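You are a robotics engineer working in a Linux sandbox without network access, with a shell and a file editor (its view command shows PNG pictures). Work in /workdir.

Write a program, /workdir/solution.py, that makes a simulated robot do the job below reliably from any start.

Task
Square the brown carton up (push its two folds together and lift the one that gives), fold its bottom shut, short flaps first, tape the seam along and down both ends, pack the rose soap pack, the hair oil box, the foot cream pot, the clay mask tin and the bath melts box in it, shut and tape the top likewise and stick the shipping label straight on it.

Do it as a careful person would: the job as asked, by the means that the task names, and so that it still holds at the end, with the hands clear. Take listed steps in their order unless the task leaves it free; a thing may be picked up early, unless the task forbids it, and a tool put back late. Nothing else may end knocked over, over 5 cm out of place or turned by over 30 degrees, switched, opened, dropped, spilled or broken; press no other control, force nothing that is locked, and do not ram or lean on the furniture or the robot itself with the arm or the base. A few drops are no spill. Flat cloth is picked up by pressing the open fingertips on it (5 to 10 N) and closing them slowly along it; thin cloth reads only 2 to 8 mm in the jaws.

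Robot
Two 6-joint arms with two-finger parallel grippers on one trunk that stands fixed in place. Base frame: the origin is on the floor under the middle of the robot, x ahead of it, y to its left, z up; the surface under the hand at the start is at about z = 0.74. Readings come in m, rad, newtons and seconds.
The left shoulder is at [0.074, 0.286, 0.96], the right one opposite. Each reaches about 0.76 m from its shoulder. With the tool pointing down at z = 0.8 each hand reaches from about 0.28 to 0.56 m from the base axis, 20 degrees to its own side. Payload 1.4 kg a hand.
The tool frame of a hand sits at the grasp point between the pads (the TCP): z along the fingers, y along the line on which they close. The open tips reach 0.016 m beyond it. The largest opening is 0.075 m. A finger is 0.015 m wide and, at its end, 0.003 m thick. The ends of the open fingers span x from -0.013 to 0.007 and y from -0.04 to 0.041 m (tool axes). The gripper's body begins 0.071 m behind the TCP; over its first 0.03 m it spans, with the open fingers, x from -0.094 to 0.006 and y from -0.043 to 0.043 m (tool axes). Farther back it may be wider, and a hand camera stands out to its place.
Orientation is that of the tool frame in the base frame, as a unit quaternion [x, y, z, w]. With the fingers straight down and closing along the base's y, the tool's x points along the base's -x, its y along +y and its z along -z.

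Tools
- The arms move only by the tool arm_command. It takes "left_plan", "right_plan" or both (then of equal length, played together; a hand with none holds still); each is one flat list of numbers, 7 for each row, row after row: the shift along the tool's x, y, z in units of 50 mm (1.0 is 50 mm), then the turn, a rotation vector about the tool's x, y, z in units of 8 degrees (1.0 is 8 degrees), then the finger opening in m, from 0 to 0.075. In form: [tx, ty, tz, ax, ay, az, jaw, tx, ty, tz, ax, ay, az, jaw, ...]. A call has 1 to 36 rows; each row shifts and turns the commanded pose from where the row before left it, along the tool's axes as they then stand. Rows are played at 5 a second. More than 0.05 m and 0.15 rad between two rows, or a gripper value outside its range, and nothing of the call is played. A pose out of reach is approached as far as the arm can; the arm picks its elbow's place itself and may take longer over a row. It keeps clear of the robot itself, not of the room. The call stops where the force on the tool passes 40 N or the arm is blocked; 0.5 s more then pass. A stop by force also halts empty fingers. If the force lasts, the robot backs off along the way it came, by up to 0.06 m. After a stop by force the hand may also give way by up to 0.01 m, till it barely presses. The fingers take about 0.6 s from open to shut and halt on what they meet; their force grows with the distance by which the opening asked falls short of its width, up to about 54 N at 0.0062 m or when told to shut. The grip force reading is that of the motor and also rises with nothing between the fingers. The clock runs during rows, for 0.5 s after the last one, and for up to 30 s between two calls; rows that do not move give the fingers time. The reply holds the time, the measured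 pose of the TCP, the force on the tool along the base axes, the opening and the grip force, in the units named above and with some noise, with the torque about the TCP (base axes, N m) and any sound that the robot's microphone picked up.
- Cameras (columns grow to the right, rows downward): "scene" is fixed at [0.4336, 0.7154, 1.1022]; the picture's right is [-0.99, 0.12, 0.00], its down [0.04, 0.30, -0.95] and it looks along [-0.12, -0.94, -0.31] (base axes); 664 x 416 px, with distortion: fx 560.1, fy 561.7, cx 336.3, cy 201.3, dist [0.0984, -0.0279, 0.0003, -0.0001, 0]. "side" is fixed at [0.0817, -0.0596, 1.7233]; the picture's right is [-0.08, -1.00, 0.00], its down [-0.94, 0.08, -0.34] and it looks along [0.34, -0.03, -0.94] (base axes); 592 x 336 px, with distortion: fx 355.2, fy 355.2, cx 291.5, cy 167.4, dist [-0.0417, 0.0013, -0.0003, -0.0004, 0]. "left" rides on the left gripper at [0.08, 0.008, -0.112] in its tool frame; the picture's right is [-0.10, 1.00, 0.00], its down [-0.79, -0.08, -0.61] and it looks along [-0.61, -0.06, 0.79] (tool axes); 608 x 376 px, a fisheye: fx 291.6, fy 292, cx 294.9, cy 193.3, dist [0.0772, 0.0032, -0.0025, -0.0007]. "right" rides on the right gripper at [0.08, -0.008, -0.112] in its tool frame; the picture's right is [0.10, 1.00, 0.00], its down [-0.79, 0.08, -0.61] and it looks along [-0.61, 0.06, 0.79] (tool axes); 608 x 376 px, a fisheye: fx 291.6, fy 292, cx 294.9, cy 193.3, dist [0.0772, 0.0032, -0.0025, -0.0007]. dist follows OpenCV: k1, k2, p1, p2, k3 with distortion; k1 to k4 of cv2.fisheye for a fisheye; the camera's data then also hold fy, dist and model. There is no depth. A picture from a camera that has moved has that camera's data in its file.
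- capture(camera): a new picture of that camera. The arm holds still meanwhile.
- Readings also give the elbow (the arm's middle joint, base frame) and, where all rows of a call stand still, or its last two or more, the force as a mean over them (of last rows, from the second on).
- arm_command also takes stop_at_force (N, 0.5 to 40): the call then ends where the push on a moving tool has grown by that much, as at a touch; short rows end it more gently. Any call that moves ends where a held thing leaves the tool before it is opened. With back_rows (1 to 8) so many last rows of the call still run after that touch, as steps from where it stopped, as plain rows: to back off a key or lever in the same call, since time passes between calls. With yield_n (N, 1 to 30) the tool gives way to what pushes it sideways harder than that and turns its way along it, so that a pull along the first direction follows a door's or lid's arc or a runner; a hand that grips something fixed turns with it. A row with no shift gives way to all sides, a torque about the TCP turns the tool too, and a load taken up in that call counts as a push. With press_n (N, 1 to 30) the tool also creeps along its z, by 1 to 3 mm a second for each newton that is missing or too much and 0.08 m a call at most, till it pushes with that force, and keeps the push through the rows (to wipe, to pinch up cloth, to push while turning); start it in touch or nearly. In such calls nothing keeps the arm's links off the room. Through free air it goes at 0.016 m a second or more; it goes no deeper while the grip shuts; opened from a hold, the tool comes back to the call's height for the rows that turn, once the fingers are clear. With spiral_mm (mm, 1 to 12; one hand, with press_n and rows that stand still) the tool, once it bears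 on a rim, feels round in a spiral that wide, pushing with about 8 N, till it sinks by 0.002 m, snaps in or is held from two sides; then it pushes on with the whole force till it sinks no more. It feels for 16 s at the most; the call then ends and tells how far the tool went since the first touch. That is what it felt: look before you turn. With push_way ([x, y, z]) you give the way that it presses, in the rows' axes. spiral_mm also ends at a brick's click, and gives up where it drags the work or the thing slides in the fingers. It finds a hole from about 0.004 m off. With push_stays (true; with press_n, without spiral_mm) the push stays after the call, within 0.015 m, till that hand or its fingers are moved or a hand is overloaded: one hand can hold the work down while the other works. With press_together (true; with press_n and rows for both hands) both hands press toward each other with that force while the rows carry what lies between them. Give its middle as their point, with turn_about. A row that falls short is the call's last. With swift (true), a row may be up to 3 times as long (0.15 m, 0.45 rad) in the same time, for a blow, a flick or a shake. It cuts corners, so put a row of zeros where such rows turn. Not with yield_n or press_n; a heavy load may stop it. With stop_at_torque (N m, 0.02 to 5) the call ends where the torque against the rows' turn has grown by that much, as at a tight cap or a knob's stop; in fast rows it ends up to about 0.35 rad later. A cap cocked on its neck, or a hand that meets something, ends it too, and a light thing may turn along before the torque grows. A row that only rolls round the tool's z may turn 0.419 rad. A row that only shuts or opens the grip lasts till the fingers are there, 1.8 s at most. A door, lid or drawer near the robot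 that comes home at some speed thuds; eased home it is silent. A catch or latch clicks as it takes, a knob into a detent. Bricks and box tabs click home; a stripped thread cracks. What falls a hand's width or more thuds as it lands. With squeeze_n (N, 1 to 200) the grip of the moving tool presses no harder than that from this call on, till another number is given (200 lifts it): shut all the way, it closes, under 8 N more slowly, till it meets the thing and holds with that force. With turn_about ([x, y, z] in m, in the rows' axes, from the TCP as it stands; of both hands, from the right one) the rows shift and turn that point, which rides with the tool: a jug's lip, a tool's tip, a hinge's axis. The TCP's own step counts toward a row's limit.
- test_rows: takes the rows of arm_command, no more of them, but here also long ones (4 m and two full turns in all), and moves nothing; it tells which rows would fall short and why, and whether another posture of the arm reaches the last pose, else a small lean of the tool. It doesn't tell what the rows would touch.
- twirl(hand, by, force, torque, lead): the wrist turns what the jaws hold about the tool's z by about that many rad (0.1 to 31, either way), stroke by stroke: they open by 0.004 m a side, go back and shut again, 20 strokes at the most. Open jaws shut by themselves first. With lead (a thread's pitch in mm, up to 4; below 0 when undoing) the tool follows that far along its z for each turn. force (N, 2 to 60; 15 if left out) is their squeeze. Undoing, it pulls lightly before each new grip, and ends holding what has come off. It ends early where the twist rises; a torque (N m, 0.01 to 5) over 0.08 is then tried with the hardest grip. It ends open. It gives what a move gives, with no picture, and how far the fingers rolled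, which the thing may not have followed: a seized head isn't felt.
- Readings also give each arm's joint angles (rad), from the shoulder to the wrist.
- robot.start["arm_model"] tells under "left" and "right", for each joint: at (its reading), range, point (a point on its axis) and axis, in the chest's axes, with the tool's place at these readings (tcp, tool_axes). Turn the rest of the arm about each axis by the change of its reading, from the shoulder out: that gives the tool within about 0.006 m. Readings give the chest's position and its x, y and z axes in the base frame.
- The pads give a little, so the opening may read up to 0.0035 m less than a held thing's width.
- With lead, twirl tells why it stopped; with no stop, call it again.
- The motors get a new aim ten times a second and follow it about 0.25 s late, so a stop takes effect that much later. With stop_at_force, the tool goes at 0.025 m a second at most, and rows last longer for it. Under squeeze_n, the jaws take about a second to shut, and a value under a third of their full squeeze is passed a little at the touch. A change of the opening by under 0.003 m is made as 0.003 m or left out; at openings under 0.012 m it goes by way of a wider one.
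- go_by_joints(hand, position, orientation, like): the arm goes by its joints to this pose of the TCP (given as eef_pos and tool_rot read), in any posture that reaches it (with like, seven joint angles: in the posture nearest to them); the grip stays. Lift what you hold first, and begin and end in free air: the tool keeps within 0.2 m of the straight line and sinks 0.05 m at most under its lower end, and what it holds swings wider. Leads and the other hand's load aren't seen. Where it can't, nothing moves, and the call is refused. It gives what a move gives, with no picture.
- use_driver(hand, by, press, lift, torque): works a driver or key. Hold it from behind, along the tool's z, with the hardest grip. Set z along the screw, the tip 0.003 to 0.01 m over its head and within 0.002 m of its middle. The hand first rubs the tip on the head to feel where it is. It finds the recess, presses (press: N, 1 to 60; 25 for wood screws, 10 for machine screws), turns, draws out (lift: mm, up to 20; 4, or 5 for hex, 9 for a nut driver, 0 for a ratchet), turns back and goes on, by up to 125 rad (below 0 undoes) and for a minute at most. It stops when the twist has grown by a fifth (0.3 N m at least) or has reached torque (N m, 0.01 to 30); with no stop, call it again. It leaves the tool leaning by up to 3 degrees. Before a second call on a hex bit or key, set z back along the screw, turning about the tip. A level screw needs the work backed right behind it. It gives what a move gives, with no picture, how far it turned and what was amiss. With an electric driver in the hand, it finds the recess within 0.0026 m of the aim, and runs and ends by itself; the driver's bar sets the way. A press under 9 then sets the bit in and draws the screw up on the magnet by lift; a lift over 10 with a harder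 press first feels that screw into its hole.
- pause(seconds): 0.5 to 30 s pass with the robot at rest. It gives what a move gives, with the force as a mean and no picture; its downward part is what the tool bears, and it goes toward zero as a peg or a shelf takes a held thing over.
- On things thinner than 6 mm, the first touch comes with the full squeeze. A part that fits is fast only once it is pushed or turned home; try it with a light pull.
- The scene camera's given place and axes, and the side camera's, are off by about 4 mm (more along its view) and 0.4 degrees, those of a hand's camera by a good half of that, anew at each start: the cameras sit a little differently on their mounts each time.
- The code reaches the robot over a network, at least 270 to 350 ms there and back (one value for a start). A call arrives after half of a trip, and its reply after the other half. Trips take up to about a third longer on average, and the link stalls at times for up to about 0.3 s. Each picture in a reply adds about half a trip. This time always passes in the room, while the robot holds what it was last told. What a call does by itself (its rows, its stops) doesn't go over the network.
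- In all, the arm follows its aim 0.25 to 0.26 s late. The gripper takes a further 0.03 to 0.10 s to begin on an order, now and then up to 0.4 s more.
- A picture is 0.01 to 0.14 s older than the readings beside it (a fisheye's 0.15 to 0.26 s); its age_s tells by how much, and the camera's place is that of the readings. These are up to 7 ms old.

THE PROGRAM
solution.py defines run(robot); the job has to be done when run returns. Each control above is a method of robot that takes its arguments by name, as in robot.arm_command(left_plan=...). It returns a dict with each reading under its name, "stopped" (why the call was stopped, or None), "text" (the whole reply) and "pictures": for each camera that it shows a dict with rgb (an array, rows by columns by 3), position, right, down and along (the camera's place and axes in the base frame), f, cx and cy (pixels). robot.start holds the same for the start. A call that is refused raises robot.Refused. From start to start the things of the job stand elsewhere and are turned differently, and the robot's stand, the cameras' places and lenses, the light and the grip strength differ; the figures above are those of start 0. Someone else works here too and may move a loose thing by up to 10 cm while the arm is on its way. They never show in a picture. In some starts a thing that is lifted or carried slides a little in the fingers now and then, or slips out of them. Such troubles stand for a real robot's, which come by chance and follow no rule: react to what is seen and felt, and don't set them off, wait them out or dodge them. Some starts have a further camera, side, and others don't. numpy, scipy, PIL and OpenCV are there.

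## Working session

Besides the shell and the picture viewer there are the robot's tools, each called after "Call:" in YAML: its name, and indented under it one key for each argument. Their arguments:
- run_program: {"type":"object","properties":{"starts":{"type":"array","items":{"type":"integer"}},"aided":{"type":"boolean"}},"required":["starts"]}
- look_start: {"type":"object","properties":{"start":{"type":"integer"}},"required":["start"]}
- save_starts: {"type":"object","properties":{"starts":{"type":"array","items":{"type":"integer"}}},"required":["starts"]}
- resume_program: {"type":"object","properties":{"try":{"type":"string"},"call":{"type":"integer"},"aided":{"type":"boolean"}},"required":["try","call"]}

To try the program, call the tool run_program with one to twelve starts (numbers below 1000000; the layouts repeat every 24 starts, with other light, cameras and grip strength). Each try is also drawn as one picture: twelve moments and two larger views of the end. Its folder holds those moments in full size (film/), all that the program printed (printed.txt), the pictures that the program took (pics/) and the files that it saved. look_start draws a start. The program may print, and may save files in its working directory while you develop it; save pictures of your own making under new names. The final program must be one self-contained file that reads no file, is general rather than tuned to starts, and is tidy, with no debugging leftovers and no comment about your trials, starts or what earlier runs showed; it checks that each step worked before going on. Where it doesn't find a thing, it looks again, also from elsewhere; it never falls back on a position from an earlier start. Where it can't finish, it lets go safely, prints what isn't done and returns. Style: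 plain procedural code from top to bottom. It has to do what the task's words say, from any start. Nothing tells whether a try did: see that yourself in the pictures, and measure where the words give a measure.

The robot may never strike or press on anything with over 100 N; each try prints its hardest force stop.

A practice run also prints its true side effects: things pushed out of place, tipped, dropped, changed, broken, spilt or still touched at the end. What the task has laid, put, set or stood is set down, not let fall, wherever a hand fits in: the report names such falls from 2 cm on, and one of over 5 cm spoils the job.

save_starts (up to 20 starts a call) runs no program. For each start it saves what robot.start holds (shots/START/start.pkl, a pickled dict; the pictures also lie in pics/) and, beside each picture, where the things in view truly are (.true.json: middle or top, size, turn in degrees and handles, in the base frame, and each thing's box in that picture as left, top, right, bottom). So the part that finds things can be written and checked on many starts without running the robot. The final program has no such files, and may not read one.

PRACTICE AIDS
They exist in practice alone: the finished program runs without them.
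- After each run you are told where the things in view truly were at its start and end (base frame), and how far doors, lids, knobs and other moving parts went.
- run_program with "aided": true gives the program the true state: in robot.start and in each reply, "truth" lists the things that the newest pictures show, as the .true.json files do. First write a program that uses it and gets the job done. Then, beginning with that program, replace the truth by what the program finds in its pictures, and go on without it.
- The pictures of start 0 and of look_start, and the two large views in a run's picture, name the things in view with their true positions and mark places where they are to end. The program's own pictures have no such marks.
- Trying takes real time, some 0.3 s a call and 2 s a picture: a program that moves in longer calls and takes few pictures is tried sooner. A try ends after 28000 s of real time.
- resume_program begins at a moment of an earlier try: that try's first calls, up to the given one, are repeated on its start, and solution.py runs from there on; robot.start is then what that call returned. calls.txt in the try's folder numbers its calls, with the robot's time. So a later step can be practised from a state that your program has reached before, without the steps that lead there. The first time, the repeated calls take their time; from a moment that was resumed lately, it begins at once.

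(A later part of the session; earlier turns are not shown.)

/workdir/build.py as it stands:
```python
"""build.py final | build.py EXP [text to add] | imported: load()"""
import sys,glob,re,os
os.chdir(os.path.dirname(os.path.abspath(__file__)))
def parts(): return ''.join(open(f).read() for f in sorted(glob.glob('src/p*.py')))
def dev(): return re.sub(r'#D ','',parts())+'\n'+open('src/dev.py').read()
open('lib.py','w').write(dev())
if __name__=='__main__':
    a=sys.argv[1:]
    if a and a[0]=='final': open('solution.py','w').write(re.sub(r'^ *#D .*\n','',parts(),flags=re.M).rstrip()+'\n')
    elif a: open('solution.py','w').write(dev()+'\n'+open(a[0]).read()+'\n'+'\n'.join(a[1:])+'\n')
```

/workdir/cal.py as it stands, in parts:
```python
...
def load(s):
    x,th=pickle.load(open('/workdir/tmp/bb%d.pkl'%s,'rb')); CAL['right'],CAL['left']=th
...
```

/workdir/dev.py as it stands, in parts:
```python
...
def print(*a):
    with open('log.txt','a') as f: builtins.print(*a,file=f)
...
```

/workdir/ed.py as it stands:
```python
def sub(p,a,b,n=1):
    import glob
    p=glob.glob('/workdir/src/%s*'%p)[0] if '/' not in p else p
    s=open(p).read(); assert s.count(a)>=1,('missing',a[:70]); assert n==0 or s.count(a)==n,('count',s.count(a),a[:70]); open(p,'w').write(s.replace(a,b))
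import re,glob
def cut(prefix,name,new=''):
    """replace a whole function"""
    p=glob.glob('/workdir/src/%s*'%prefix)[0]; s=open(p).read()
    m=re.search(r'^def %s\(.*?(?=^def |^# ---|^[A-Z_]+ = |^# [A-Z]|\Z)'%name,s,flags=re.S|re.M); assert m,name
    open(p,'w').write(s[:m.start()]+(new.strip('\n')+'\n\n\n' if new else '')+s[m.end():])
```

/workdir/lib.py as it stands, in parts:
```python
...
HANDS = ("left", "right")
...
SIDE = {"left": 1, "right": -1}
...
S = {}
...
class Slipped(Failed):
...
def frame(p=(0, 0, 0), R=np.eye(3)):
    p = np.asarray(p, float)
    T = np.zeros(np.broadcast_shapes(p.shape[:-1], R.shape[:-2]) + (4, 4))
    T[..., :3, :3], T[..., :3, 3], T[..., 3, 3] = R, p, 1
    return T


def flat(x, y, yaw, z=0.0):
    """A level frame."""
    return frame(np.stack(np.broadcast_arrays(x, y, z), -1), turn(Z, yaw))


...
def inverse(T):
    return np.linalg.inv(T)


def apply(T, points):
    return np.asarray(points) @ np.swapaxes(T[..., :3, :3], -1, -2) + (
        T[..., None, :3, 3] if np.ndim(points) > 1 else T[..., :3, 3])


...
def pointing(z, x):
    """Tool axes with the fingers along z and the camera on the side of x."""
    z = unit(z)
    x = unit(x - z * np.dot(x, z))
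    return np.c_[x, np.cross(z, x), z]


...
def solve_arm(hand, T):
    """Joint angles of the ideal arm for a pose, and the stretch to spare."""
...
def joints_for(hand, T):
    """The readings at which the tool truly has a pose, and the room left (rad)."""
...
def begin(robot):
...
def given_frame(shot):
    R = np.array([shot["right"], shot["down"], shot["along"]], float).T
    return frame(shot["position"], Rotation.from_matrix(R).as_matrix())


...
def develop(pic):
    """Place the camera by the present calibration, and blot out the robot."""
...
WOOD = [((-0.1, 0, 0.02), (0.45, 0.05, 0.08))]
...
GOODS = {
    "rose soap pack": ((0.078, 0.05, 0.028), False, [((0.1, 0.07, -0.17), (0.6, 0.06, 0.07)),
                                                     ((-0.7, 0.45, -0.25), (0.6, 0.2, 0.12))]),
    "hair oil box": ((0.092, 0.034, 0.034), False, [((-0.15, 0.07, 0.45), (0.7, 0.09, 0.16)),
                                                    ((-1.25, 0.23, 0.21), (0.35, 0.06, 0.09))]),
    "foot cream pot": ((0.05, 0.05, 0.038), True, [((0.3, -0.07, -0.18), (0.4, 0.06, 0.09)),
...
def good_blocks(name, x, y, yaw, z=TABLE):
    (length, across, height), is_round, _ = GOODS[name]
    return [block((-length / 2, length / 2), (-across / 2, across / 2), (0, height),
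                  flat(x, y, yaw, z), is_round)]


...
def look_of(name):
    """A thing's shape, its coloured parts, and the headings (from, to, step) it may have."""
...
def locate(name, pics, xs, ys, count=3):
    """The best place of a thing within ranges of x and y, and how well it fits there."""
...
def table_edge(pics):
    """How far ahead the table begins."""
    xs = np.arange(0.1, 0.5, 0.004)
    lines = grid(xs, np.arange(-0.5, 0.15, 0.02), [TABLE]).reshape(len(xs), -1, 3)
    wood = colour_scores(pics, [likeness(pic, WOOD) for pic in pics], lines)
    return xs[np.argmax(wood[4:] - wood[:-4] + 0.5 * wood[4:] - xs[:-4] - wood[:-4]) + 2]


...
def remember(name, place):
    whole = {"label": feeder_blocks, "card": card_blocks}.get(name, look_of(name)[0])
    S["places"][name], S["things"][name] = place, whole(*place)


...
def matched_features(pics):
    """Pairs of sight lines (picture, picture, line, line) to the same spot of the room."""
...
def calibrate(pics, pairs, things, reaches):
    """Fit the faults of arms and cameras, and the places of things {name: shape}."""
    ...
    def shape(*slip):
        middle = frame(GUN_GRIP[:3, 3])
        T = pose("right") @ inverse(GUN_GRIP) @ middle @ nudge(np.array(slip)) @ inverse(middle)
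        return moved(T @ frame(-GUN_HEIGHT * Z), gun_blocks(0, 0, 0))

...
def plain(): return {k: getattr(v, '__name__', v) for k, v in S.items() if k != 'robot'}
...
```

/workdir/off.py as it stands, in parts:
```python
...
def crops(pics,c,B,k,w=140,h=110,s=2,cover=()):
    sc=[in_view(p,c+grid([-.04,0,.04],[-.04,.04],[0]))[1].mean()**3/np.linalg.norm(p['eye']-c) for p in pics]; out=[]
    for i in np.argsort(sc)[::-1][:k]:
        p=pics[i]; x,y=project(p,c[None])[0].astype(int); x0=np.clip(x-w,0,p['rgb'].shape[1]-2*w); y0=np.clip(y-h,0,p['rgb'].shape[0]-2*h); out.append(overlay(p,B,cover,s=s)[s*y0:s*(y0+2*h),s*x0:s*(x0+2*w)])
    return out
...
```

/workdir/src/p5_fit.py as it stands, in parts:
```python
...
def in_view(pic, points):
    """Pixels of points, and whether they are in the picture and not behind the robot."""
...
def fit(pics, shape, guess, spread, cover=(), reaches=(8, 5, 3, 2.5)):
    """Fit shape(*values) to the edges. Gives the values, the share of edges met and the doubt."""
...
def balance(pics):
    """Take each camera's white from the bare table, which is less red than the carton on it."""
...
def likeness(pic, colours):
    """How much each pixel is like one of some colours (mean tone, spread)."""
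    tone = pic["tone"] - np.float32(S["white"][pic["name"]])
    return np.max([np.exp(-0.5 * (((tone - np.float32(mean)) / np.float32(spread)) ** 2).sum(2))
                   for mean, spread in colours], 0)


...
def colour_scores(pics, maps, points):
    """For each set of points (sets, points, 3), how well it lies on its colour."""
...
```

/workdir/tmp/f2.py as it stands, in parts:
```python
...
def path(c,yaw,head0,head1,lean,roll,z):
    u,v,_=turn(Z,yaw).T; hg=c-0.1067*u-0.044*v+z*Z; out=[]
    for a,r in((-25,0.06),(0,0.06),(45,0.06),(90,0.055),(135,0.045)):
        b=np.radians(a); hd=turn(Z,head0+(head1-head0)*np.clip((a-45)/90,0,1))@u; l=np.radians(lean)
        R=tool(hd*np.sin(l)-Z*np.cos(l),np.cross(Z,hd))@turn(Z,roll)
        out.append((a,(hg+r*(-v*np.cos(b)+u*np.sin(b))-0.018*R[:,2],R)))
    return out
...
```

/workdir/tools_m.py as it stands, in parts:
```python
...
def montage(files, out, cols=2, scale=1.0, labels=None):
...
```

```bash
cd /workdir; cat > tmp/rep.py <<'E'
import sys; sys.path.insert(0,'/workdir')
from off import *
from PIL import Image
import os,json
class R:
    start=pickle.load(open('shots/130/start.pkl','rb'))
    Refused=Exception
begin(R())
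d='runs/117_start130/pics/'
fs=sorted(f for f in os.listdir(d) if f.endswith('.png') and 3<=int(f.split('_')[0])<=114)
pics=[]; park_q={h:joints_for(h,frame([0.242,0.42*SIDE[h],1.03],pointing(-Z,-X)))[0] for h in HANDS}
for f in fs:
    name=f.split('_')[1][:-4]; j=d+f[:-4]+'.json'
    shot=json.load(open(j if os.path.exists(j) else d+'000_%s.json'%name)); shot['rgb']=np.array(Image.open(d+f).convert('RGB'))
    pic={k:shot[k] for k in ('rgb','f','cx','cy')}
    pic.update(name=name,given=given_frame(shot),fy=shot.get('fy',shot['f']),model=shot.get('model'),dist=np.array(shot.get('dist',np.zeros(5)),float),arms={h:(park_q[h],0.075) for h in HANDS},held=dict(S['held']),n=int(f.split('_')[0]))
    if name in HANDS:
        pic['q']=solve_arm(name,pic['given']@inverse(S['mount'][name]))[0]; pic['arms'][name]=(pic['q'],0.075)
    pics.append(develop(pic))
allp=pics; pics=[p for p in allp if p['n']<=64]
pairs=matched_features(pics); calibrate(pics,pairs,{},(50,25,12,6,4)); balance(pics)
remember('carton',locate('carton',pics,(0.22,0.65),(-0.42,0.1),4)[0])
calibrate(pics,pairs,{'carton':flat_carton},(16,10,6,4,3))
S['edge']=table_edge(pics); print(S['edge'],S['places'],S['white'])
allp=[develop(p) for p in allp]
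pickle.dump((allp,plain()),open('tmp/prep130.pkl','wb'))
pics=[p for p in allp if p['n']<=75]
remember('label',np.array([0.54,0.115,0.])); remember('rose soap pack',np.array([0.346,0.183,-73])); remember('hair oil box',np.array([0.415,0.145,-94]))
name='foot cream pot'; shape,parts,_=look_of(name); c=np.array([0.288,0.047,0])
for P in (pics,allp):
    print(locate(name,P,(S['edge'],S['edge']+0.5),(-0.35,0.45),4))
    print('parts',[colour_scores(P,[likeness(p,col) for p in P],apply(flat(*c[None].T),pts)) for pts,col,_ in parts], fit(P,shape,c,(0.015,0.015,0.01),[],(12,8,5,3,2.5))[:2])
for p in allp:
    o=[]
    for pts,col,_ in parts:
        (a,b),s=in_view(p,apply(flat(*c),pts))
        if s.any(): o.append((np.median(p['rgb'][a[s],b[s]],0).astype(int),(np.median(p['tone'][a[s],b[s]],0)-S['white'][p['name']]).round(2),round(float(likeness(p,col)[a[s],b[s]].mean()),2)))
    if o: print(p['n'],p['name'],*[x for y in o for x in y])
cv2.imwrite('tmp/a.png',montage(crops(allp,np.array([0.288,0.047,0.76]),shape(*c),8,70,55,2),4) if 0 else np.vstack([np.hstack(x) for t in [crops(allp,np.array([0.288,0.047,0.76]),shape(*c),8,70,55,2)] for x in (t[:4],t[4:])]))
E
time OMP_NUM_THREADS=2 python3 tmp/rep.py 2>&1 | tail -60; sed -n 165,177p src/p5_fit.py; grep -n "def sight_of" -A32 src/p8_track.py
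```

```text
calibrate 50 3146 0 1.35 
calibrate 25 3146 0 1.01 
calibrate 12 3146 0 0.81 
calibrate 6 3146 0 0.69 
calibrate 4 3146 0 0.65 
calibrate 16 3146 1580 0.87 1.25
calibrate 10 3146 1578 0.79 1.06
calibrate 6 3146 1578 0.7 0.92
calibrate 4 3146 1579 0.66 0.82
calibrate 3 3146 1577 0.63 0.74
0.24800000000000014 {'carton': array([  0.424,  -0.158, -89.564])} {'scene': array([5.228, 0.115, 0.246], dtype=float32), 'left': array([5.235, 0.143, 0.268], dtype=float32), 'side': array([5.189, 0.127, 0.269], dtype=float32), 'right': array([5.181, 0.133, 0.268], dtype=float32)}
(array([ 0.698, -0.248,  0.   ]), np.float64(0.23076009819222967))
parts [array([0.371]), array([0.081])] (array([ 0.287,  0.046, -0.   ]), np.float64(0.6822249093295045))
(array([ 0.698, -0.248,  0.   ]), np.float64(0.22147113140803895))
parts [array([0.369]), array([0.081])] (array([ 0.287,  0.046, -0.   ]), np.float64(0.678178160016797))
3 scene [249 252 252] [ 0.33 -0.12 -0.25] 0.55 [248 238 201] [ 0.23 -0.08 -0.13] 0.05
4 side [255 255 253] [ 0.38 -0.13 -0.26] 0.45 [254 241 191] [ 0.27 -0.08 -0.05] 0.08
7 left [112  77  47] [-0.81  0.19  0.12] 0.0
10 left [255 255 255] [ 0.34 -0.14 -0.27] 0.28 [254 255 247] [ 0.33 -0.14 -0.24] 0.0
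13 left [254 231 178] [ 0.19 -0.05 -0.02] 0.41
17 left [255 255 254] [ 0.33 -0.14 -0.27] 0.31 [249 216 166] [ 0.14 -0.02 -0.06] 0.42
20 left [255 255 254] [ 0.33 -0.14 -0.27] 0.29 [254 254 217] [ 0.28 -0.14 -0.14] 0.02
22 left [255 255 255] [ 0.34 -0.14 -0.27] 0.29 [255 255 225] [ 0.3  -0.14 -0.15] 0.0
25 left [254 255 254] [ 0.33 -0.14 -0.27] 0.29 [254 237 186] [ 0.21 -0.08 -0.04] 0.16
27 left [254 246 197] [ 0.24 -0.11 -0.05] 0.04
33 left [254 255 255] [ 0.33 -0.14 -0.27] 0.3 [255 254 209] [ 0.27 -0.14 -0.08] 0.07
45 right [255 254 252] [ 0.39 -0.13 -0.26] 0.43 [253 251 206] [ 0.32 -0.12 -0.08] 0.01
48 right [246 244 240] [ 0.34 -0.12 -0.25] 0.57 [245 235 196] [ 0.27 -0.09 -0.09] 0.13
54 right [254 244 206] [ 0.31 -0.1  -0.1 ] 0.04
61 right [255 237 185] [ 0.27 -0.07 -0.03] 0.24
64 right [245 244 240] [ 0.34 -0.13 -0.25] 0.44 [246 234 195] [ 0.27 -0.09 -0.08] 0.04
68 left [254 254 253] [ 0.33 -0.14 -0.27] 0.28 [254 247 204] [ 0.26 -0.12 -0.08] 0.17
80 left [254 255 254] [ 0.33 -0.14 -0.27] 0.3 [254 250 206] [ 0.26 -0.13 -0.08] 0.12
99 right [234 232 227] [ 0.3  -0.13 -0.25] 0.48 [233 224 185] [ 0.22 -0.1  -0.09] 0.03
103 left [255 255 255] [ 0.34 -0.14 -0.27] 0.28 [255 254 205] [ 0.27 -0.14 -0.06] 0.1
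        points.append(apply(T, cube * half))
    return np.vstack(points)


def colour_scores(pics, maps, points):
    """For each set of points (sets, points, 3), how well it lies on its colour."""
    total, count = 0.0, 0.15 * points.shape[1]
    for pic, like in zip(pics, maps):
        pixels, seen = in_view(pic, points)
        total, count = total + (like[pixels] * seen).sum(1), count + seen.sum(1)
    return total / count


124:def sight_of(name, pics, attempt):
125-    """Where pictures show a thing: near its old place by its edges, or else by its colours too."""
126-    x, y, yaw = before = S["places"][name]
127-    is_round = name in GOODS and GOODS[name][1]
128-    for offs in (np.zeros((1, 3)), ring(0, 0, 0, 0.013, 0.013, 6)):
129-        place, share, _ = max((fit(pics, look_of(name)[0], before + off, (0.015, 0.015, 0.01 if is_round else 15),
130-                                   all_but(name), (12, 8, 5, 3, 2.5)) for off in offs), key=lambda each: each[1])
131-        #D log("   seen", name, place, "edges %.2f" % share, compare_thing(name, place))
132-        if share > (0.48 if is_round else 0.62):
133-            return place
134-    for span, count, needed in ((0.021, 1, 0.5), (0.14 + 0.07 * attempt, 3 + attempt, 0.5 - 0.05 * attempt)):
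135-        place, quality = locate(name, pics, (x - span, x + span), (y - span, y + span), count)
136-        #D log("   seen", name, place, "%.2f" % quality, compare_thing(name, place))
137-        if quality > needed:
138-            if name in GOODS:
139-                place[2] = yaw + wrap(place[2] - yaw, 180) * (not is_round)
140-            return place
141-    return None
142-
143-
144-def see_thing(name, *hands):
145-    """Find a thing on the table anew. Tells whether it has moved."""
146-    before = S["places"][name]
147-    pics = snaps(*hands)
148-    for attempt in range(4):
149-        if attempt:
150-            aside = 0.06 * (attempt - 1) * turn(Z, 150 * attempt)[0]
151-            pics += other_views(np.r_[before[:2], TABLE] + aside, 0.24)
152-        place = sight_of(name, pics, attempt)
153-        if place is not None:
154-            remember(name, place)
155-            distance = np.linalg.norm((place - before)[:2])
156-            if S["lost"] == name:
real	0m23.267s
user	0m26.541s
sys	0m0.683s
```

View /workdir/tmp/a.png

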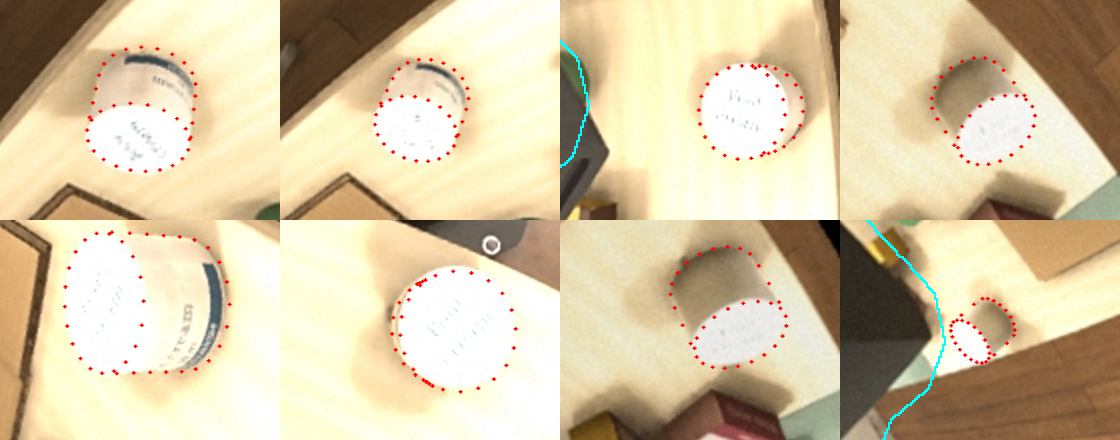

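```bash
cd /workdir; grep -v "#D" src/p9d_tape.py | sed -n 1,175p; grep -n "out of reach" -B22 -A3 src/p3_motion.py | cut -d- -f2- | head -90; awk 'NR>=560 && NR<=760' runs/117_start123/calls.txt | head -0; cat runs/117_start123/printed.txt | head
```

```text
# ----------------------------------------------------------------------- taping
# The gun's frame lies in its roller: x points away from the handle and y to the roll's side.

GUN_GRIP = frame([-0.193, 0.0315, -0.008], pointing([sin(20), 0, -cos(20)], X))
ROLLER = 0.012
AT_WALL = HALF_LENGTH + BOARD + ROLLER
JOINT_LAG = np.radians([0.2, 0.3, 0.25, 0.9, 0.9, 0.3])


def gun_balls():
    return np.vstack([rod((-0.175, 0.0315, 0), (-0.28, 0.0315, 0), 0.018),
                      rod((0, 0, -0.018), (0, 0, 0.018), 0.012),
                      *[np.vstack([rod((-0.02, 0.015, z), (-0.06, 0.03, z), 0.02),
                                   np.c_[ring(-0.103, 0.06, z, 0.035, 0.035), np.full(10, 0.02)]])
                        for z in (-0.01, 0.01)]])


def roller_at(s, z, slope, push=(0, 0)):
    """The right hand with the roller in the seam's plane and the handle rising to the left."""
    u, v = axes()
    R = np.c_[cos(slope) * u - sin(slope) * Z, cos(slope) * Z + sin(slope) * u, -v]
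    point = at(s, 0, hinge_height() + 0.002 + z)
    return loaded("right", frame(point, R) @ S["gun grip"], push[0] * u + push[1] * Z, point)


def roller_place(push=(0, 0)):
    """Where the roller is: s, t and its height over the lid."""
    lid = flat(*S["places"]["carton"][:3], TABLE + hinge_height() + 0.002)
    return apply(inverse(lid), pushing_point("right", inverse(S["gun grip"])[:3, 3],
                                             push[0] * axes()[0] + push[1] * Z))


def handle_grip(place, over, rise=0.0):
    """The right hand on the lying gun's handle, for work with its camera over the roll."""
    T = flat(*place, GUN_HEIGHT + rise) @ GUN_GRIP
    if over:
        return T
    return reaching("right", apply(T, 0.016 * Z), T[:3, :3] @ turn(Z, 180))


def swung(place, angle, nearer=0.0, left=0.0, pivot=(-0.103, 0.06, 0)):
    """The gun's place when it is turned about its roll, or another of its points, and shifted."""
    T = turned(flat(*place), apply(flat(*place), pivot), Z, angle)
    return np.r_[T[:2, 3] + [-nearer, left], place[2] + angle]


def within_reach(place):
    """The gun's place once the shutting jaws have turned it as far as the arm's reach asks."""
    places = [swung(place, angle, pivot=GUN_GRIP[:3, 3]) for angle in range(0, -33, -8)]
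    poses = [[handle_grip(each, False, rise) for rise in (0, 0.09)] for each in places]
    return places[joints_for("right", np.array(poses))[1].min(1).clip(max=0.03).argmax()]


def grip_gun(over):
    def place():
        return S["places"]["gun"] if over else within_reach(S["places"]["gun"])

    for _ in range(3):
        approach(lambda: {"right": handle_grip(place(), over, 0.09)}, 0.06, "gun")
        T = handle_grip(place(), over)
        go("right", [shifted(T, -0.05 * T[:3, 2]), T], step=0.015)
        grip("right", 0.0)
        if 0.017 < width("right") < 0.026:
            return remember("gun", place())
        let_gun_go()
    raise Failed("the tape gun cannot be gripped")


def let_gun_go():
    S["load"] = None
    carry("right")
    grip("right", 0.06)
    slide("right", -0.055 * S["aim"]["right"][:3, 2])


def shift_gun(goal):
    """Slide the gun over the table to another place."""
    S.setdefault("gun's own place", S["places"]["gun"])
    grip_gun(False)
    go("right", flat(*goal, 0.001) @ inverse(flat(*S["places"]["gun"])) @ S["aim"]["right"], step=0.012)
    remember("gun", goal)
    let_gun_go()


def gun_shift():
    """The least turn and shift after which the wrist can take the gun the right way round."""
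    def taking(*how):
        place = swung(S["places"]["gun"], *how)
        return [handle_grip(place, True, rise) for rise in (0, 0.12)] + [handle_grip(place, False)]

    def has_room(how):
        T = flat(*swung(S["places"]["gun"], *how), GUN_HEIGHT)
        return (apply(T, [-0.11, 0.05, 0])[0] > S["edge"] + 0.06
                and block_gap(put(T, gun_balls()), all_but("gun")) > 0.04)

    options = grid(range(0, 71, 5), [0, 0.03, 0.06, 0.09], [0, 0.025, 0.05, 0.075, 0.1])
    options = [how for how in options if not any(how) or has_room(how)]
    return choose("right", taking, sorted(options, key=lambda how: how @ [1, 300, 400]),
                  0.06, ("gun", "table", "arm"), 0.012)[0]


def ready_gun():
    look_at("right", apply(flat(*S["places"]["gun"], TABLE), [-0.13, 0.04, 0]))
    see_thing("gun", "right")
    how = gun_shift()
    if any(how):
        shift_gun(swung(S["places"]["gun"], *np.add(how, [3, 0, 0.004])))


def carry_gun(hold):
    S["gun grip"], S["load"] = hold, ("gun", "right", hold)
    carry("right", put(inverse(hold), gun_balls()), 3.9, apply(inverse(hold), [-0.12, 0.05, 0]))


def see_gun_in_hand():
    """Find how the gun sits in the fingers. Tells whether it is still there."""
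    def shape(*slip):
        middle = frame(GUN_GRIP[:3, 3])
        T = pose("right") @ inverse(GUN_GRIP) @ middle @ nudge(np.array(slip)) @ inverse(middle)
        return moved(T @ frame(-GUN_HEIGHT * Z), gun_blocks(0, 0, 0))

    S["held"]["right"] = None
    pics = snaps(*HANDS)
    slip, share = max((fit(pics, shape, [0, 0, 0, 0, droop, 0], [0.008, 0.001, 0.005, 1.5, 6, 1.5],
                           all_but(), (12, 8, 5, 3, 2.5))[:2] for droop in (0, 8, -8)),
                      key=lambda each: each[1])
    carry_gun(inverse(shape(*slip)[2][0]) @ pose("right"))
    return share > 0.25 and width("right") > 0.015


def take_gun():
    grip_gun(True)
    S.setdefault("gun's own place", S["places"]["gun"])
    del S["things"]["gun"]
    carry_gun(GUN_GRIP)
    slide("right", 0.1 * Z)
    travel("right", roller_at(0.17, 0.02, 90))
    if not see_gun_in_hand():
        raise Failed("the tape gun does not sit right in the hand")


def put_gun_down(place):
    T = flat(*place, GUN_HEIGHT) @ S["gun grip"]
    travel("right", shifted(T, 0.09 * Z))
    go("right", shifted(T, 0.012 * Z))
    move(right=T, step=0.004)
    carry("right", S["held"]["right"])
    move(right=shifted(T, -0.001 * Z), step=0.004)
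    remember("gun", place)
    let_gun_go()


def roll(way, drift, aside=0.0):
    """Lead the roller through (s, z, slope, push to the right, push up), making up for its drift."""
    for s, z, slope, *push in way:
        for _ in range(3):
            T = flat(0, 0, S["places"]["carton"][2])
            goal = shifted(roller_at(s, z, slope, push), apply(T, drift + aside * Y))
            before, after = joints_for("right", np.array([S["aim"]["right"], goal]))[0]
            S["trim"]["right"] = (S["trim"]["right"] + 2 * (after - before)).clip(-JOINT_LAG, JOINT_LAG)
            done = move(right=goal, step=0.008)
            miss = ([s, aside, z] - roller_place(push)) * [push[0] == 0, 1, push[1] == 0]
            drift[:] = np.clip(drift + 0.6 * done * miss.clip(-0.01, 0.01), -0.015, 0.015)
            if any(push) or np.abs(miss).max() < 0.004:
                break


def roll_on_wall(way, spots, drift, aside=0.0):
    """Press the roller on the right (way 1) or left (-1) wall at (z, slope, push)."""
    roll([(way * AT_WALL, z, slope, -way * push, 0) for z, slope, push in spots], drift, aside)


def follow_wall(way, push):
    """Take from the roller how far along the seam the carton stands."""
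    s = roller_place((-way * push, 0))[0] - way * AT_WALL


def play(paths, persist=False, **options):
    """Run through joint readings, row by row. Tells whether all rows were played."""
    done, total, alarms = 0, len(next(iter(paths.values()))), 0
    while done < total:
        rows = {}
        for hand, path in paths.items():
            q = np.array(path[done:done + 35])
            q += S["trim"][hand] + giving(hand, q, *S["weight"][hand])
            poses = list(chain(hand, np.clip(q, LOWEST + 0.005, HIGHEST - 0.005))[0])
            rows[hand + "_plan"] = []
            for T in poses:
                step = inverse(S["sent"][hand]) @ T
                shift = step[:3, 3] / 0.05
                spin = Rotation.from_matrix(step[:3, :3]).as_rotvec(degrees=True) / 8
                shift, spin = (v / max(1, np.linalg.norm(v) / 0.995) for v in (shift, spin))
                rows[hand + "_plan"] += [*shift.tolist(), *spin.tolist(), S["jaw"][hand]]
                S["sent"][hand] = S["sent"][hand] @ nudge(np.r_[shift * 0.05, spin * 8])
        note(S["robot"].arm_command(**rows, **options))
        why = S["reading"]["stopped"] or ""
        #D keep_move(paths, done)
107:        if not why and "out of reach" not in S["reading"]["text"]:
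            done += len(poses)
            relieve()
            continue
-
                raise Failed("an arm is held up")
            return False
    return True


def move(left=None, right=None, step=0.025, **options):
    """Move one hand or both in straight lines through a pose or a list of poses."""
    ways = {hand: np.reshape(way, (-1, 4, 4))
            for hand, way in zip(HANDS, (left, right)) if way is not None}
    dense, starts = {hand: [] for hand in ways}, dict(S["aim"])
    for goals in zip(*ways.values()):
        sizes = np.array([apart(S["aim"][h], T) for h, T in zip(ways, goals)])
        rows = int((sizes / [step, min(6, step * 400)]).max()) + 1
        for hand, T in zip(ways, goals):
            dense[hand] += [blend(S["aim"][hand], T, (k + 1) / rows) for k in range(rows)]
            S["aim"][hand] = T
    paths = {}
    for hand, poses in dense.items():
        q, room = joints_for(hand, np.array(poses))
        #D check_path(hand, q, room)
        if room.min() < -0.25:
            S["aim"].update(starts)
149:            raise Failed("a place is out of reach of the %s arm" % hand)
        paths[hand] = np.clip(q, LOWEST, HIGHEST)
    return play(paths, holds_gun(), **options)

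-
        towards = sample - mine[i][0]
        q = mine[i][0] + towards * min(1, random.uniform(0.1, 0.8) / np.linalg.norm(towards))
        if free(mine[i][0], q):
            mine.append((q, i))
            j = nearest(theirs, q)
            if free(q, theirs[j][0]):
                way = way_back(mine, len(mine) - 1)[::-1] + way_back(theirs, j)
                way = way[::-1] if k % 2 else way
    if not way:
        raise Failed("no free way for the %s arm" % hand)
    corners = [0]
    while corners[-1] < len(way) - 1:
        i = corners[-1]
        corners.append(next(j for j in range(len(way) - 1, i, -1)
                            if j == i + 1 or free(way[i], way[j])))
    return [way[i] for i in corners]


def travel(hand, goal, opening=None, skip=(), exact=True):
    """Go round everything to a pose in free air."""
    end, room = joints_for(hand, goal)
    if room < -0.1:
289:        raise Failed("a place is out of reach of the %s arm" % hand)
    if opening == 0 and S["jaw"][hand] > 0:
        shut_empty(hand)
    widest = max(width(hand), S["jaw"][hand], opening or 0)
Trouble: a thing has slipped from the fingers.
Trouble: a place is out of reach of the right arm.
Trouble: a place is out of reach of the right arm.
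Trouble: a place is out of reach of the right arm.
Trouble: a place is out of reach of the right arm.
Trouble: a place is out of reach of the right arm.
Trouble: the clay mask tin has been moved to a tight place.
The carton is packed, sealed and labelled.
```

```bash
cd /workdir; cat > e1.py <<'E'
from ed import sub,cut
sub('p6_', '''TEAL = [((-0.6''', '''GLARING_WOOD = [((0.27, -0.11, -0.07), (0.15, 0.04, 0.05))]
TEAL = [((-0.6''')
sub('p6_', '''((-0.4, -0.07, -0.1), (0.2, 0.03, 0.04))]),''', '''((0.35, -0.13, -0.26), (0.2, 0.03, 0.04)),
                                                   ((-0.4, -0.07, -0.1), (0.2, 0.03, 0.04))]),''')
sub('p6_', '''    return (lambda x, y, yaw: good_blocks(name, x, y, yaw), [(body, colours, 0.65), (around, WOOD, 0.35)],
''', '''    return (lambda x, y, yaw: good_blocks(name, x, y, yaw),
            [(body, colours, 0.65), (around, WOOD + GLARING_WOOD, 0.35)],
''')
E
python3 e1.py; python3 build.py; cat > tmp/rep2.py <<'E'
import sys; sys.path.insert(0,'/workdir')
from off import *
for k in sys.argv[1:]:
    if k=='130':
        P,s=pickle.load(open('tmp/prep130.pkl','rb')); S.clear(); S.update(s); pics=[p for p in P if p['n']<=75]
        remember('card',locate('card',pics,(S['edge']+.25,S['edge']+.6),(-.5,.15),4)[0]); remember('label',np.array([0.54,0.115,0.])); old={}
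    else:
        P,_=pickle.load(open('runs/%s/pics.pkl'%k,'rb')); s,dd=pickle.load(open('runs/%s/mark_0.pkl'%k,'rb')); S.clear(); S.update(s)
        pics=[develop(p) for p in P if p['n']<=dd['n']]; old=dict(S['places'])
        for n in GOODS: del S['things'][n]
    out=[]
    for n in GOODS:
        pl,q=locate(n,pics,(S['edge'],S['edge']+0.5),(-0.35,0.45),4); remember(n,pl)
        out.append('%s %.2f %s'%(n[:4],q,'d%d'%(1000*np.linalg.norm((pl-old[n])[:2])) if old else pl))
    print(k,*out,flush=True)
E
export OMP_NUM_THREADS=1; time ( timeout 100 python3 tmp/rep2.py 130 114_start100 114_start102 114_start103 114_start104 114_start105 114_start118 & timeout 100 python3 tmp/rep2.py 114_start106 114_start107 114_start109 114_start111 114_start114 114_start119; wait )
```

```text
114_start106 rose 0.84 d0 hair 0.81 d0 foot 0.80 d0 clay 0.59 d0 bath 0.66 d0
130 rose 0.65 [  0.345   0.183 107.07 ] hair 0.78 [ 0.414  0.145 86.088] foot 0.69 [ 0.287  0.046 -0.   ] clay 0.58 [ 0.436  0.016 -0.   ] bath 0.66 [  0.594  -0.121 108.917]
114_start107 rose 0.41 d5 hair 0.73 d0 foot 0.75 d0 clay 0.56 d0 bath 0.65 d0
114_start100 rose 0.70 d0 hair 0.77 d0 foot 0.65 d0 clay 0.59 d0 bath 0.68 d0
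114_start102 rose 0.76 d0 hair 0.71 d0 foot 0.76 d0 clay 0.53 d0 bath 0.76 d0
114_start109 rose 0.73 d0 hair 0.76 d0 foot 0.74 d0 clay 0.72 d0 bath 0.74 d0
114_start111 rose 0.79 d0 hair 0.68 d0 foot 0.68 d0 clay 0.61 d0 bath 0.73 d0
114_start103 rose 0.82 d0 hair 0.76 d0 foot 0.74 d0 clay 0.74 d0 bath 0.72 d0
114_start104 rose 0.75 d0 hair 0.85 d0 foot 0.79 d0 clay 0.56 d0 bath 0.64 d0
114_start114 rose 0.74 d0 hair 0.81 d0 foot 0.70 d0 clay 0.63 d0 bath 0.71 d0
114_start105 rose 0.75 d0 hair 0.69 d0 foot 0.71 d0 clay 0.56 d0 bath 0.69 d0
114_start119 rose 0.80 d0 hair 0.83 d0 foot 0.69 d0 clay 0.60 d0 bath 0.69 d0
real	1m40.024s
user	3m5.254s
sys	0m3.169s
```

```bash
cd /workdir; for s in 123 124; do ls runs/117_start$s/pics | grep png | sort -n | grep -v side | sed 's/.png//; s/scene/s/; s/left/L/; s/right/R/; s/_//' | awk '$1+0>70 && $1+0<340' | tr '\n' ' '; echo; done; grep -v "#D" src/p9a_square.py | sed -n 1,175p
```

```text
072L 076R 083s 085L 086R 108s 110L 111R 113s 115R 134s 136L 137R 140s 142L 155s 157L 159s 161R 180s 182R 184s 186R 196s 198R 203s 205L 206R 213s 215L 216R 218s 220L 245s 247L 249s 251L 267s 269L 270R 276s 278R 280s 282R 284s 286R 295s 297R 306s 308L 309R 
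071L 075R 088s 090R 092s 094R 098s 100R 104s 106R 112s 114R 116s 118R 120L 123R 145s 147R 168s 170L 171R 191s 193L 194R 196s 198R 217s 219L 220R 223s 225L 238s 240L 242s 244R 263s 265R 267s 269R 279s 281R 286s 288L 289R 295s 297L 298R 300s 302L 326s 328L 330s 332L 
# ------------------------------------------------------- squaring the carton up

def leaning(lean, out):
    """Tool axes that point down, lean toward the carton's left end and reach outward."""
    v = axes()[1]
    return turn(v, lean) @ pointing(sin(out) * v - cos(out) * Z, -v)


def fold_stop(out, t, lean, s=-0.113, z=0.0, push=None):
    """The shut left fingers on the table at the left fold."""
    return touch("left", at(s, t, z), leaning(-lean, out), (0.007, 0.003), push)


def fold_lifter(roll, out, t, s, z, push=None):
    """The shut right fingers with a corner of their end at the right fold."""
    return touch("right", at(s, t, z), leaning(20, out) @ turn(Z, roll), (0.007, 0.003), push)


def choose_stop(leans):
    def stop_poses(*how):
        return [fold_stop(*how, -0.115, 0.01), fold_stop(*how, -0.128, 0.04), fold_stop(*how, -0.135, 0.1)]

    return choose("left", stop_poses, grid([15, 0, 30, -15, 45], [-0.02, 0.02, -0.045, 0.04], leans),
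                  0, ("carton", "table", "arm"), 0.012)[0]


def choose_lifter():
    def lifter_poses(*how):
        return [fold_lifter(*how, s, z) for s, z in ((0.262, 0.01), (0.26, 0.08), (0.18, 0.13))]

    return choose("right", lifter_poses, grid([0, 35], [20, 35, 5], [-0.01, -0.035, 0.02]),
                  0, ("carton", "table", "arm"), 0.008)


def make_way_for_lifter():
    """Slide the tape gun aside if it lies too close to the right fold."""
    place, best, goal = S["places"]["gun"], choose_lifter()[1], None
    for nearer, right in grid([0, 0.04], [0.025, 0.045]):
        remember("gun", swung(place, 0, nearer, -right))
        if best < 0.003 and ease("right", handle_grip(S["places"]["gun"], False), 0.04, ("gun", "table")) > 0:
            score = choose_lifter()[1]
            if score > best + 0.003:
                best, goal = score, S["places"]["gun"]
    remember("gun", place)
    if goal is not None:
        shift_gun(goal)


def crack_open(level):
    """Push the folds together and lift the right one. Tells whether the carton gave."""
    how = {}

    def hovers():
        how.update(left=choose_stop([34, 30, 24]), right=choose_lifter()[0])
        return {"left": fold_stop(*how["left"], z=0.09),
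                "right": fold_lifter(*how["right"], 0.262, 0.09)}

    approach(hovers, 0.0)
    L, R, u = how["left"], how["right"], axes()[0]
    move(fold_stop(*L, z=0.006), fold_lifter(*R, 0.263, 0.009))
    settle(*HANDS, within=0.001)
    feel("left", -0.012 * Z)
    move(fold_stop(*L, push=-3 * Z), fold_lifter(*R, 0.26, level), step=0.005)
    settle("right", within=0.0007)
    move(right=fold_lifter(*R, 0.254, level), step=0.005)
    settle("right", within=0.0007)

    def pushed(height, newtons):
        reach = np.sqrt(0.36 ** 2 - height ** 2)
        along = (reach * u + height * Z) / 0.36
        return (fold_stop(*L, push=0.7 * max(newtons - 4, 0) * u - (3 + 0.2 * newtons) * Z),
                fold_lifter(*R, reach - 0.109, height + level, -newtons * along))

    def gap():
        return np.linalg.norm(apply(pose("left"), 0.016 * Z) - apply(pose("right"), 0.016 * Z))

    move(*zip(pushed(0, 0), pushed(0.002, 4), pushed(0.02, 6)), step=0.005)
    move(*pushed(0.08, 7), step=0.015)
    before = gap()
    for newtons in range(13, 32, 3):
        move(*pushed(0.08, newtons), step=0.005)
        gave = gap() < before - 0.007 - 0.0004 * newtons
        if gave:
            break
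    if gave:
        arc = [fold_lifter(*R, 0.103 + 0.15 * cos(shear), 0.003 + 0.15 * sin(shear), -push * u)
               for shear, push in ((45, 5), (62, 3), (50, 0), (25, 0))]
        move([fold_stop(*L, push=-3 * Z)] * len(arc), arc, step=0.015)
    else:
        move(*zip(pushed(0.08, 5), pushed(0.005, 3)), step=0.015)
    move([fold_stop(*L, -0.118, 0.005), fold_stop(*L, -0.12, 0.09)],
         [fold_lifter(*R, 0.262, 0.06), fold_lifter(*R, 0.262, 0.13)])
    return gave


def on_corner(roll, out, t, shear, gap=0.0, push=0, down=0, lean=None):
    """The shut right fingers with their side on the upper right corner of the lying carton."""
    roll = np.interp(shear, [30, 60], [roll, 0])
    lean = lean or np.interp(shear, [20, 60, 100, 107, 134], [15, -10, -23, -36, -40])
    R = leaning(lean, out) @ turn(Z, roll)
    corner = at(0.108 + 0.1535 * cos(shear) + gap, t, 0.004 + 0.1535 * sin(shear))
    T = frame(corner - R @ [0.007 * sin(roll), 0.01, -0.012], R)
    return loaded("right", T, -push * axes()[0] - down * Z, corner)


def lean_over():
    """Lean the opened carton well past square, so that it springs back to square."""
    how = {}

    def corner_poses(*way):
        first = S["places"]["carton"][3]
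        return [on_corner(*way, first, 0.012), *[on_corner(*way, shear) for shear in (45, 60, 107, 135)]]

    def hovers():
        how["left"] = choose_stop([36, 32])
        how["right"] = choose("right", corner_poses, grid([0, 35], [15, 30, 0], [-0.005, -0.03, 0.02]),
                              0, ("carton", "arm"), 0.008)[0]
        return {"right": shifted(on_corner(*how["right"], S["places"]["carton"][3], 0.012), 0.06 * Z)}

    approach(hovers, 0.0)
    L, R, first = how["left"], how["right"], S["places"]["carton"][3]
    travel("left", fold_stop(*L, -0.122, 0.06), 0.0, exact=False)
    go("left", fold_stop(*L, -0.117, 0.006))
    feel("left", -0.012 * Z)
    move(right=[on_corner(*R, first, 0.012), on_corner(*R, first, 0.003)])
    arc = [on_corner(*R, shear, -0.007, push, down) for shear, push, down in
           ((first, 1, 0), (30, 2, 0), (45, 3, 0), (60, 3, 1), (75, 3, 2), (88, 3, 2), (99, 3, 3))
           if shear >= min(first, 80)]
    move([fold_stop(*L, -0.112, push=-3 * Z)] * len(arc), arc, step=0.015)
    move(right=[on_corner(*R, 99, -0.007, 3, down, -36) for down in (4, 11)], step=0.008)
    move(left=[fold_stop(*L, -0.126, 0.006), fold_stop(*L, -0.135, 0.05), fold_stop(*L, -0.16, 0.12)],
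         step=0.015)
    expect(lying, *S["places"]["carton"][:3], 100)
    park("left")
    move(right=[on_corner(*R, shear, -0.007, push, down) for shear, push, down in
                ((107, 2, 9), (120, 1, 7), (133, 0, 5))], step=0.012)
    wait(15)
    move(right=[on_corner(*R, 120), on_corner(*R, 107), shifted(on_corner(*R, 90, 0.01, lean=-30), 0.02 * Z),
                shifted(on_corner(*R, 85, 0.01), 0.1 * Z)], step=0.015)
    expect(lying, *S["places"]["carton"][:3], 88)
    look_at("left", at(-0.03, -0.05, 0.08), 0.22)
    see_carton(*HANDS, scan=[(3, range(2, 112, 5))])


def is_cracked():
    return S["shape"] is lying and S["places"]["carton"][3] > 10


def square_up():
    if not is_cracked():
        make_way_for_lifter()
    for level in (0.0092, 0.0104, 0.0082, 0.0096, 0.011, 0.0088):
        if not is_cracked():
            gave = crack_open(level)
            expect(lying, *at(-0.005, 0, 0)[:2], S["places"]["carton"][2], 20 if gave else 4)
            see_carton(*HANDS, scan=[(3, range(2, 40, 3))])
    if not is_cracked():
        raise Failed("the carton does not open")
    for enough in (78, 72, 68):
        lean_over()
        if S["places"]["carton"][3] > enough:
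            return
    raise Failed("the carton does not stay square")
```

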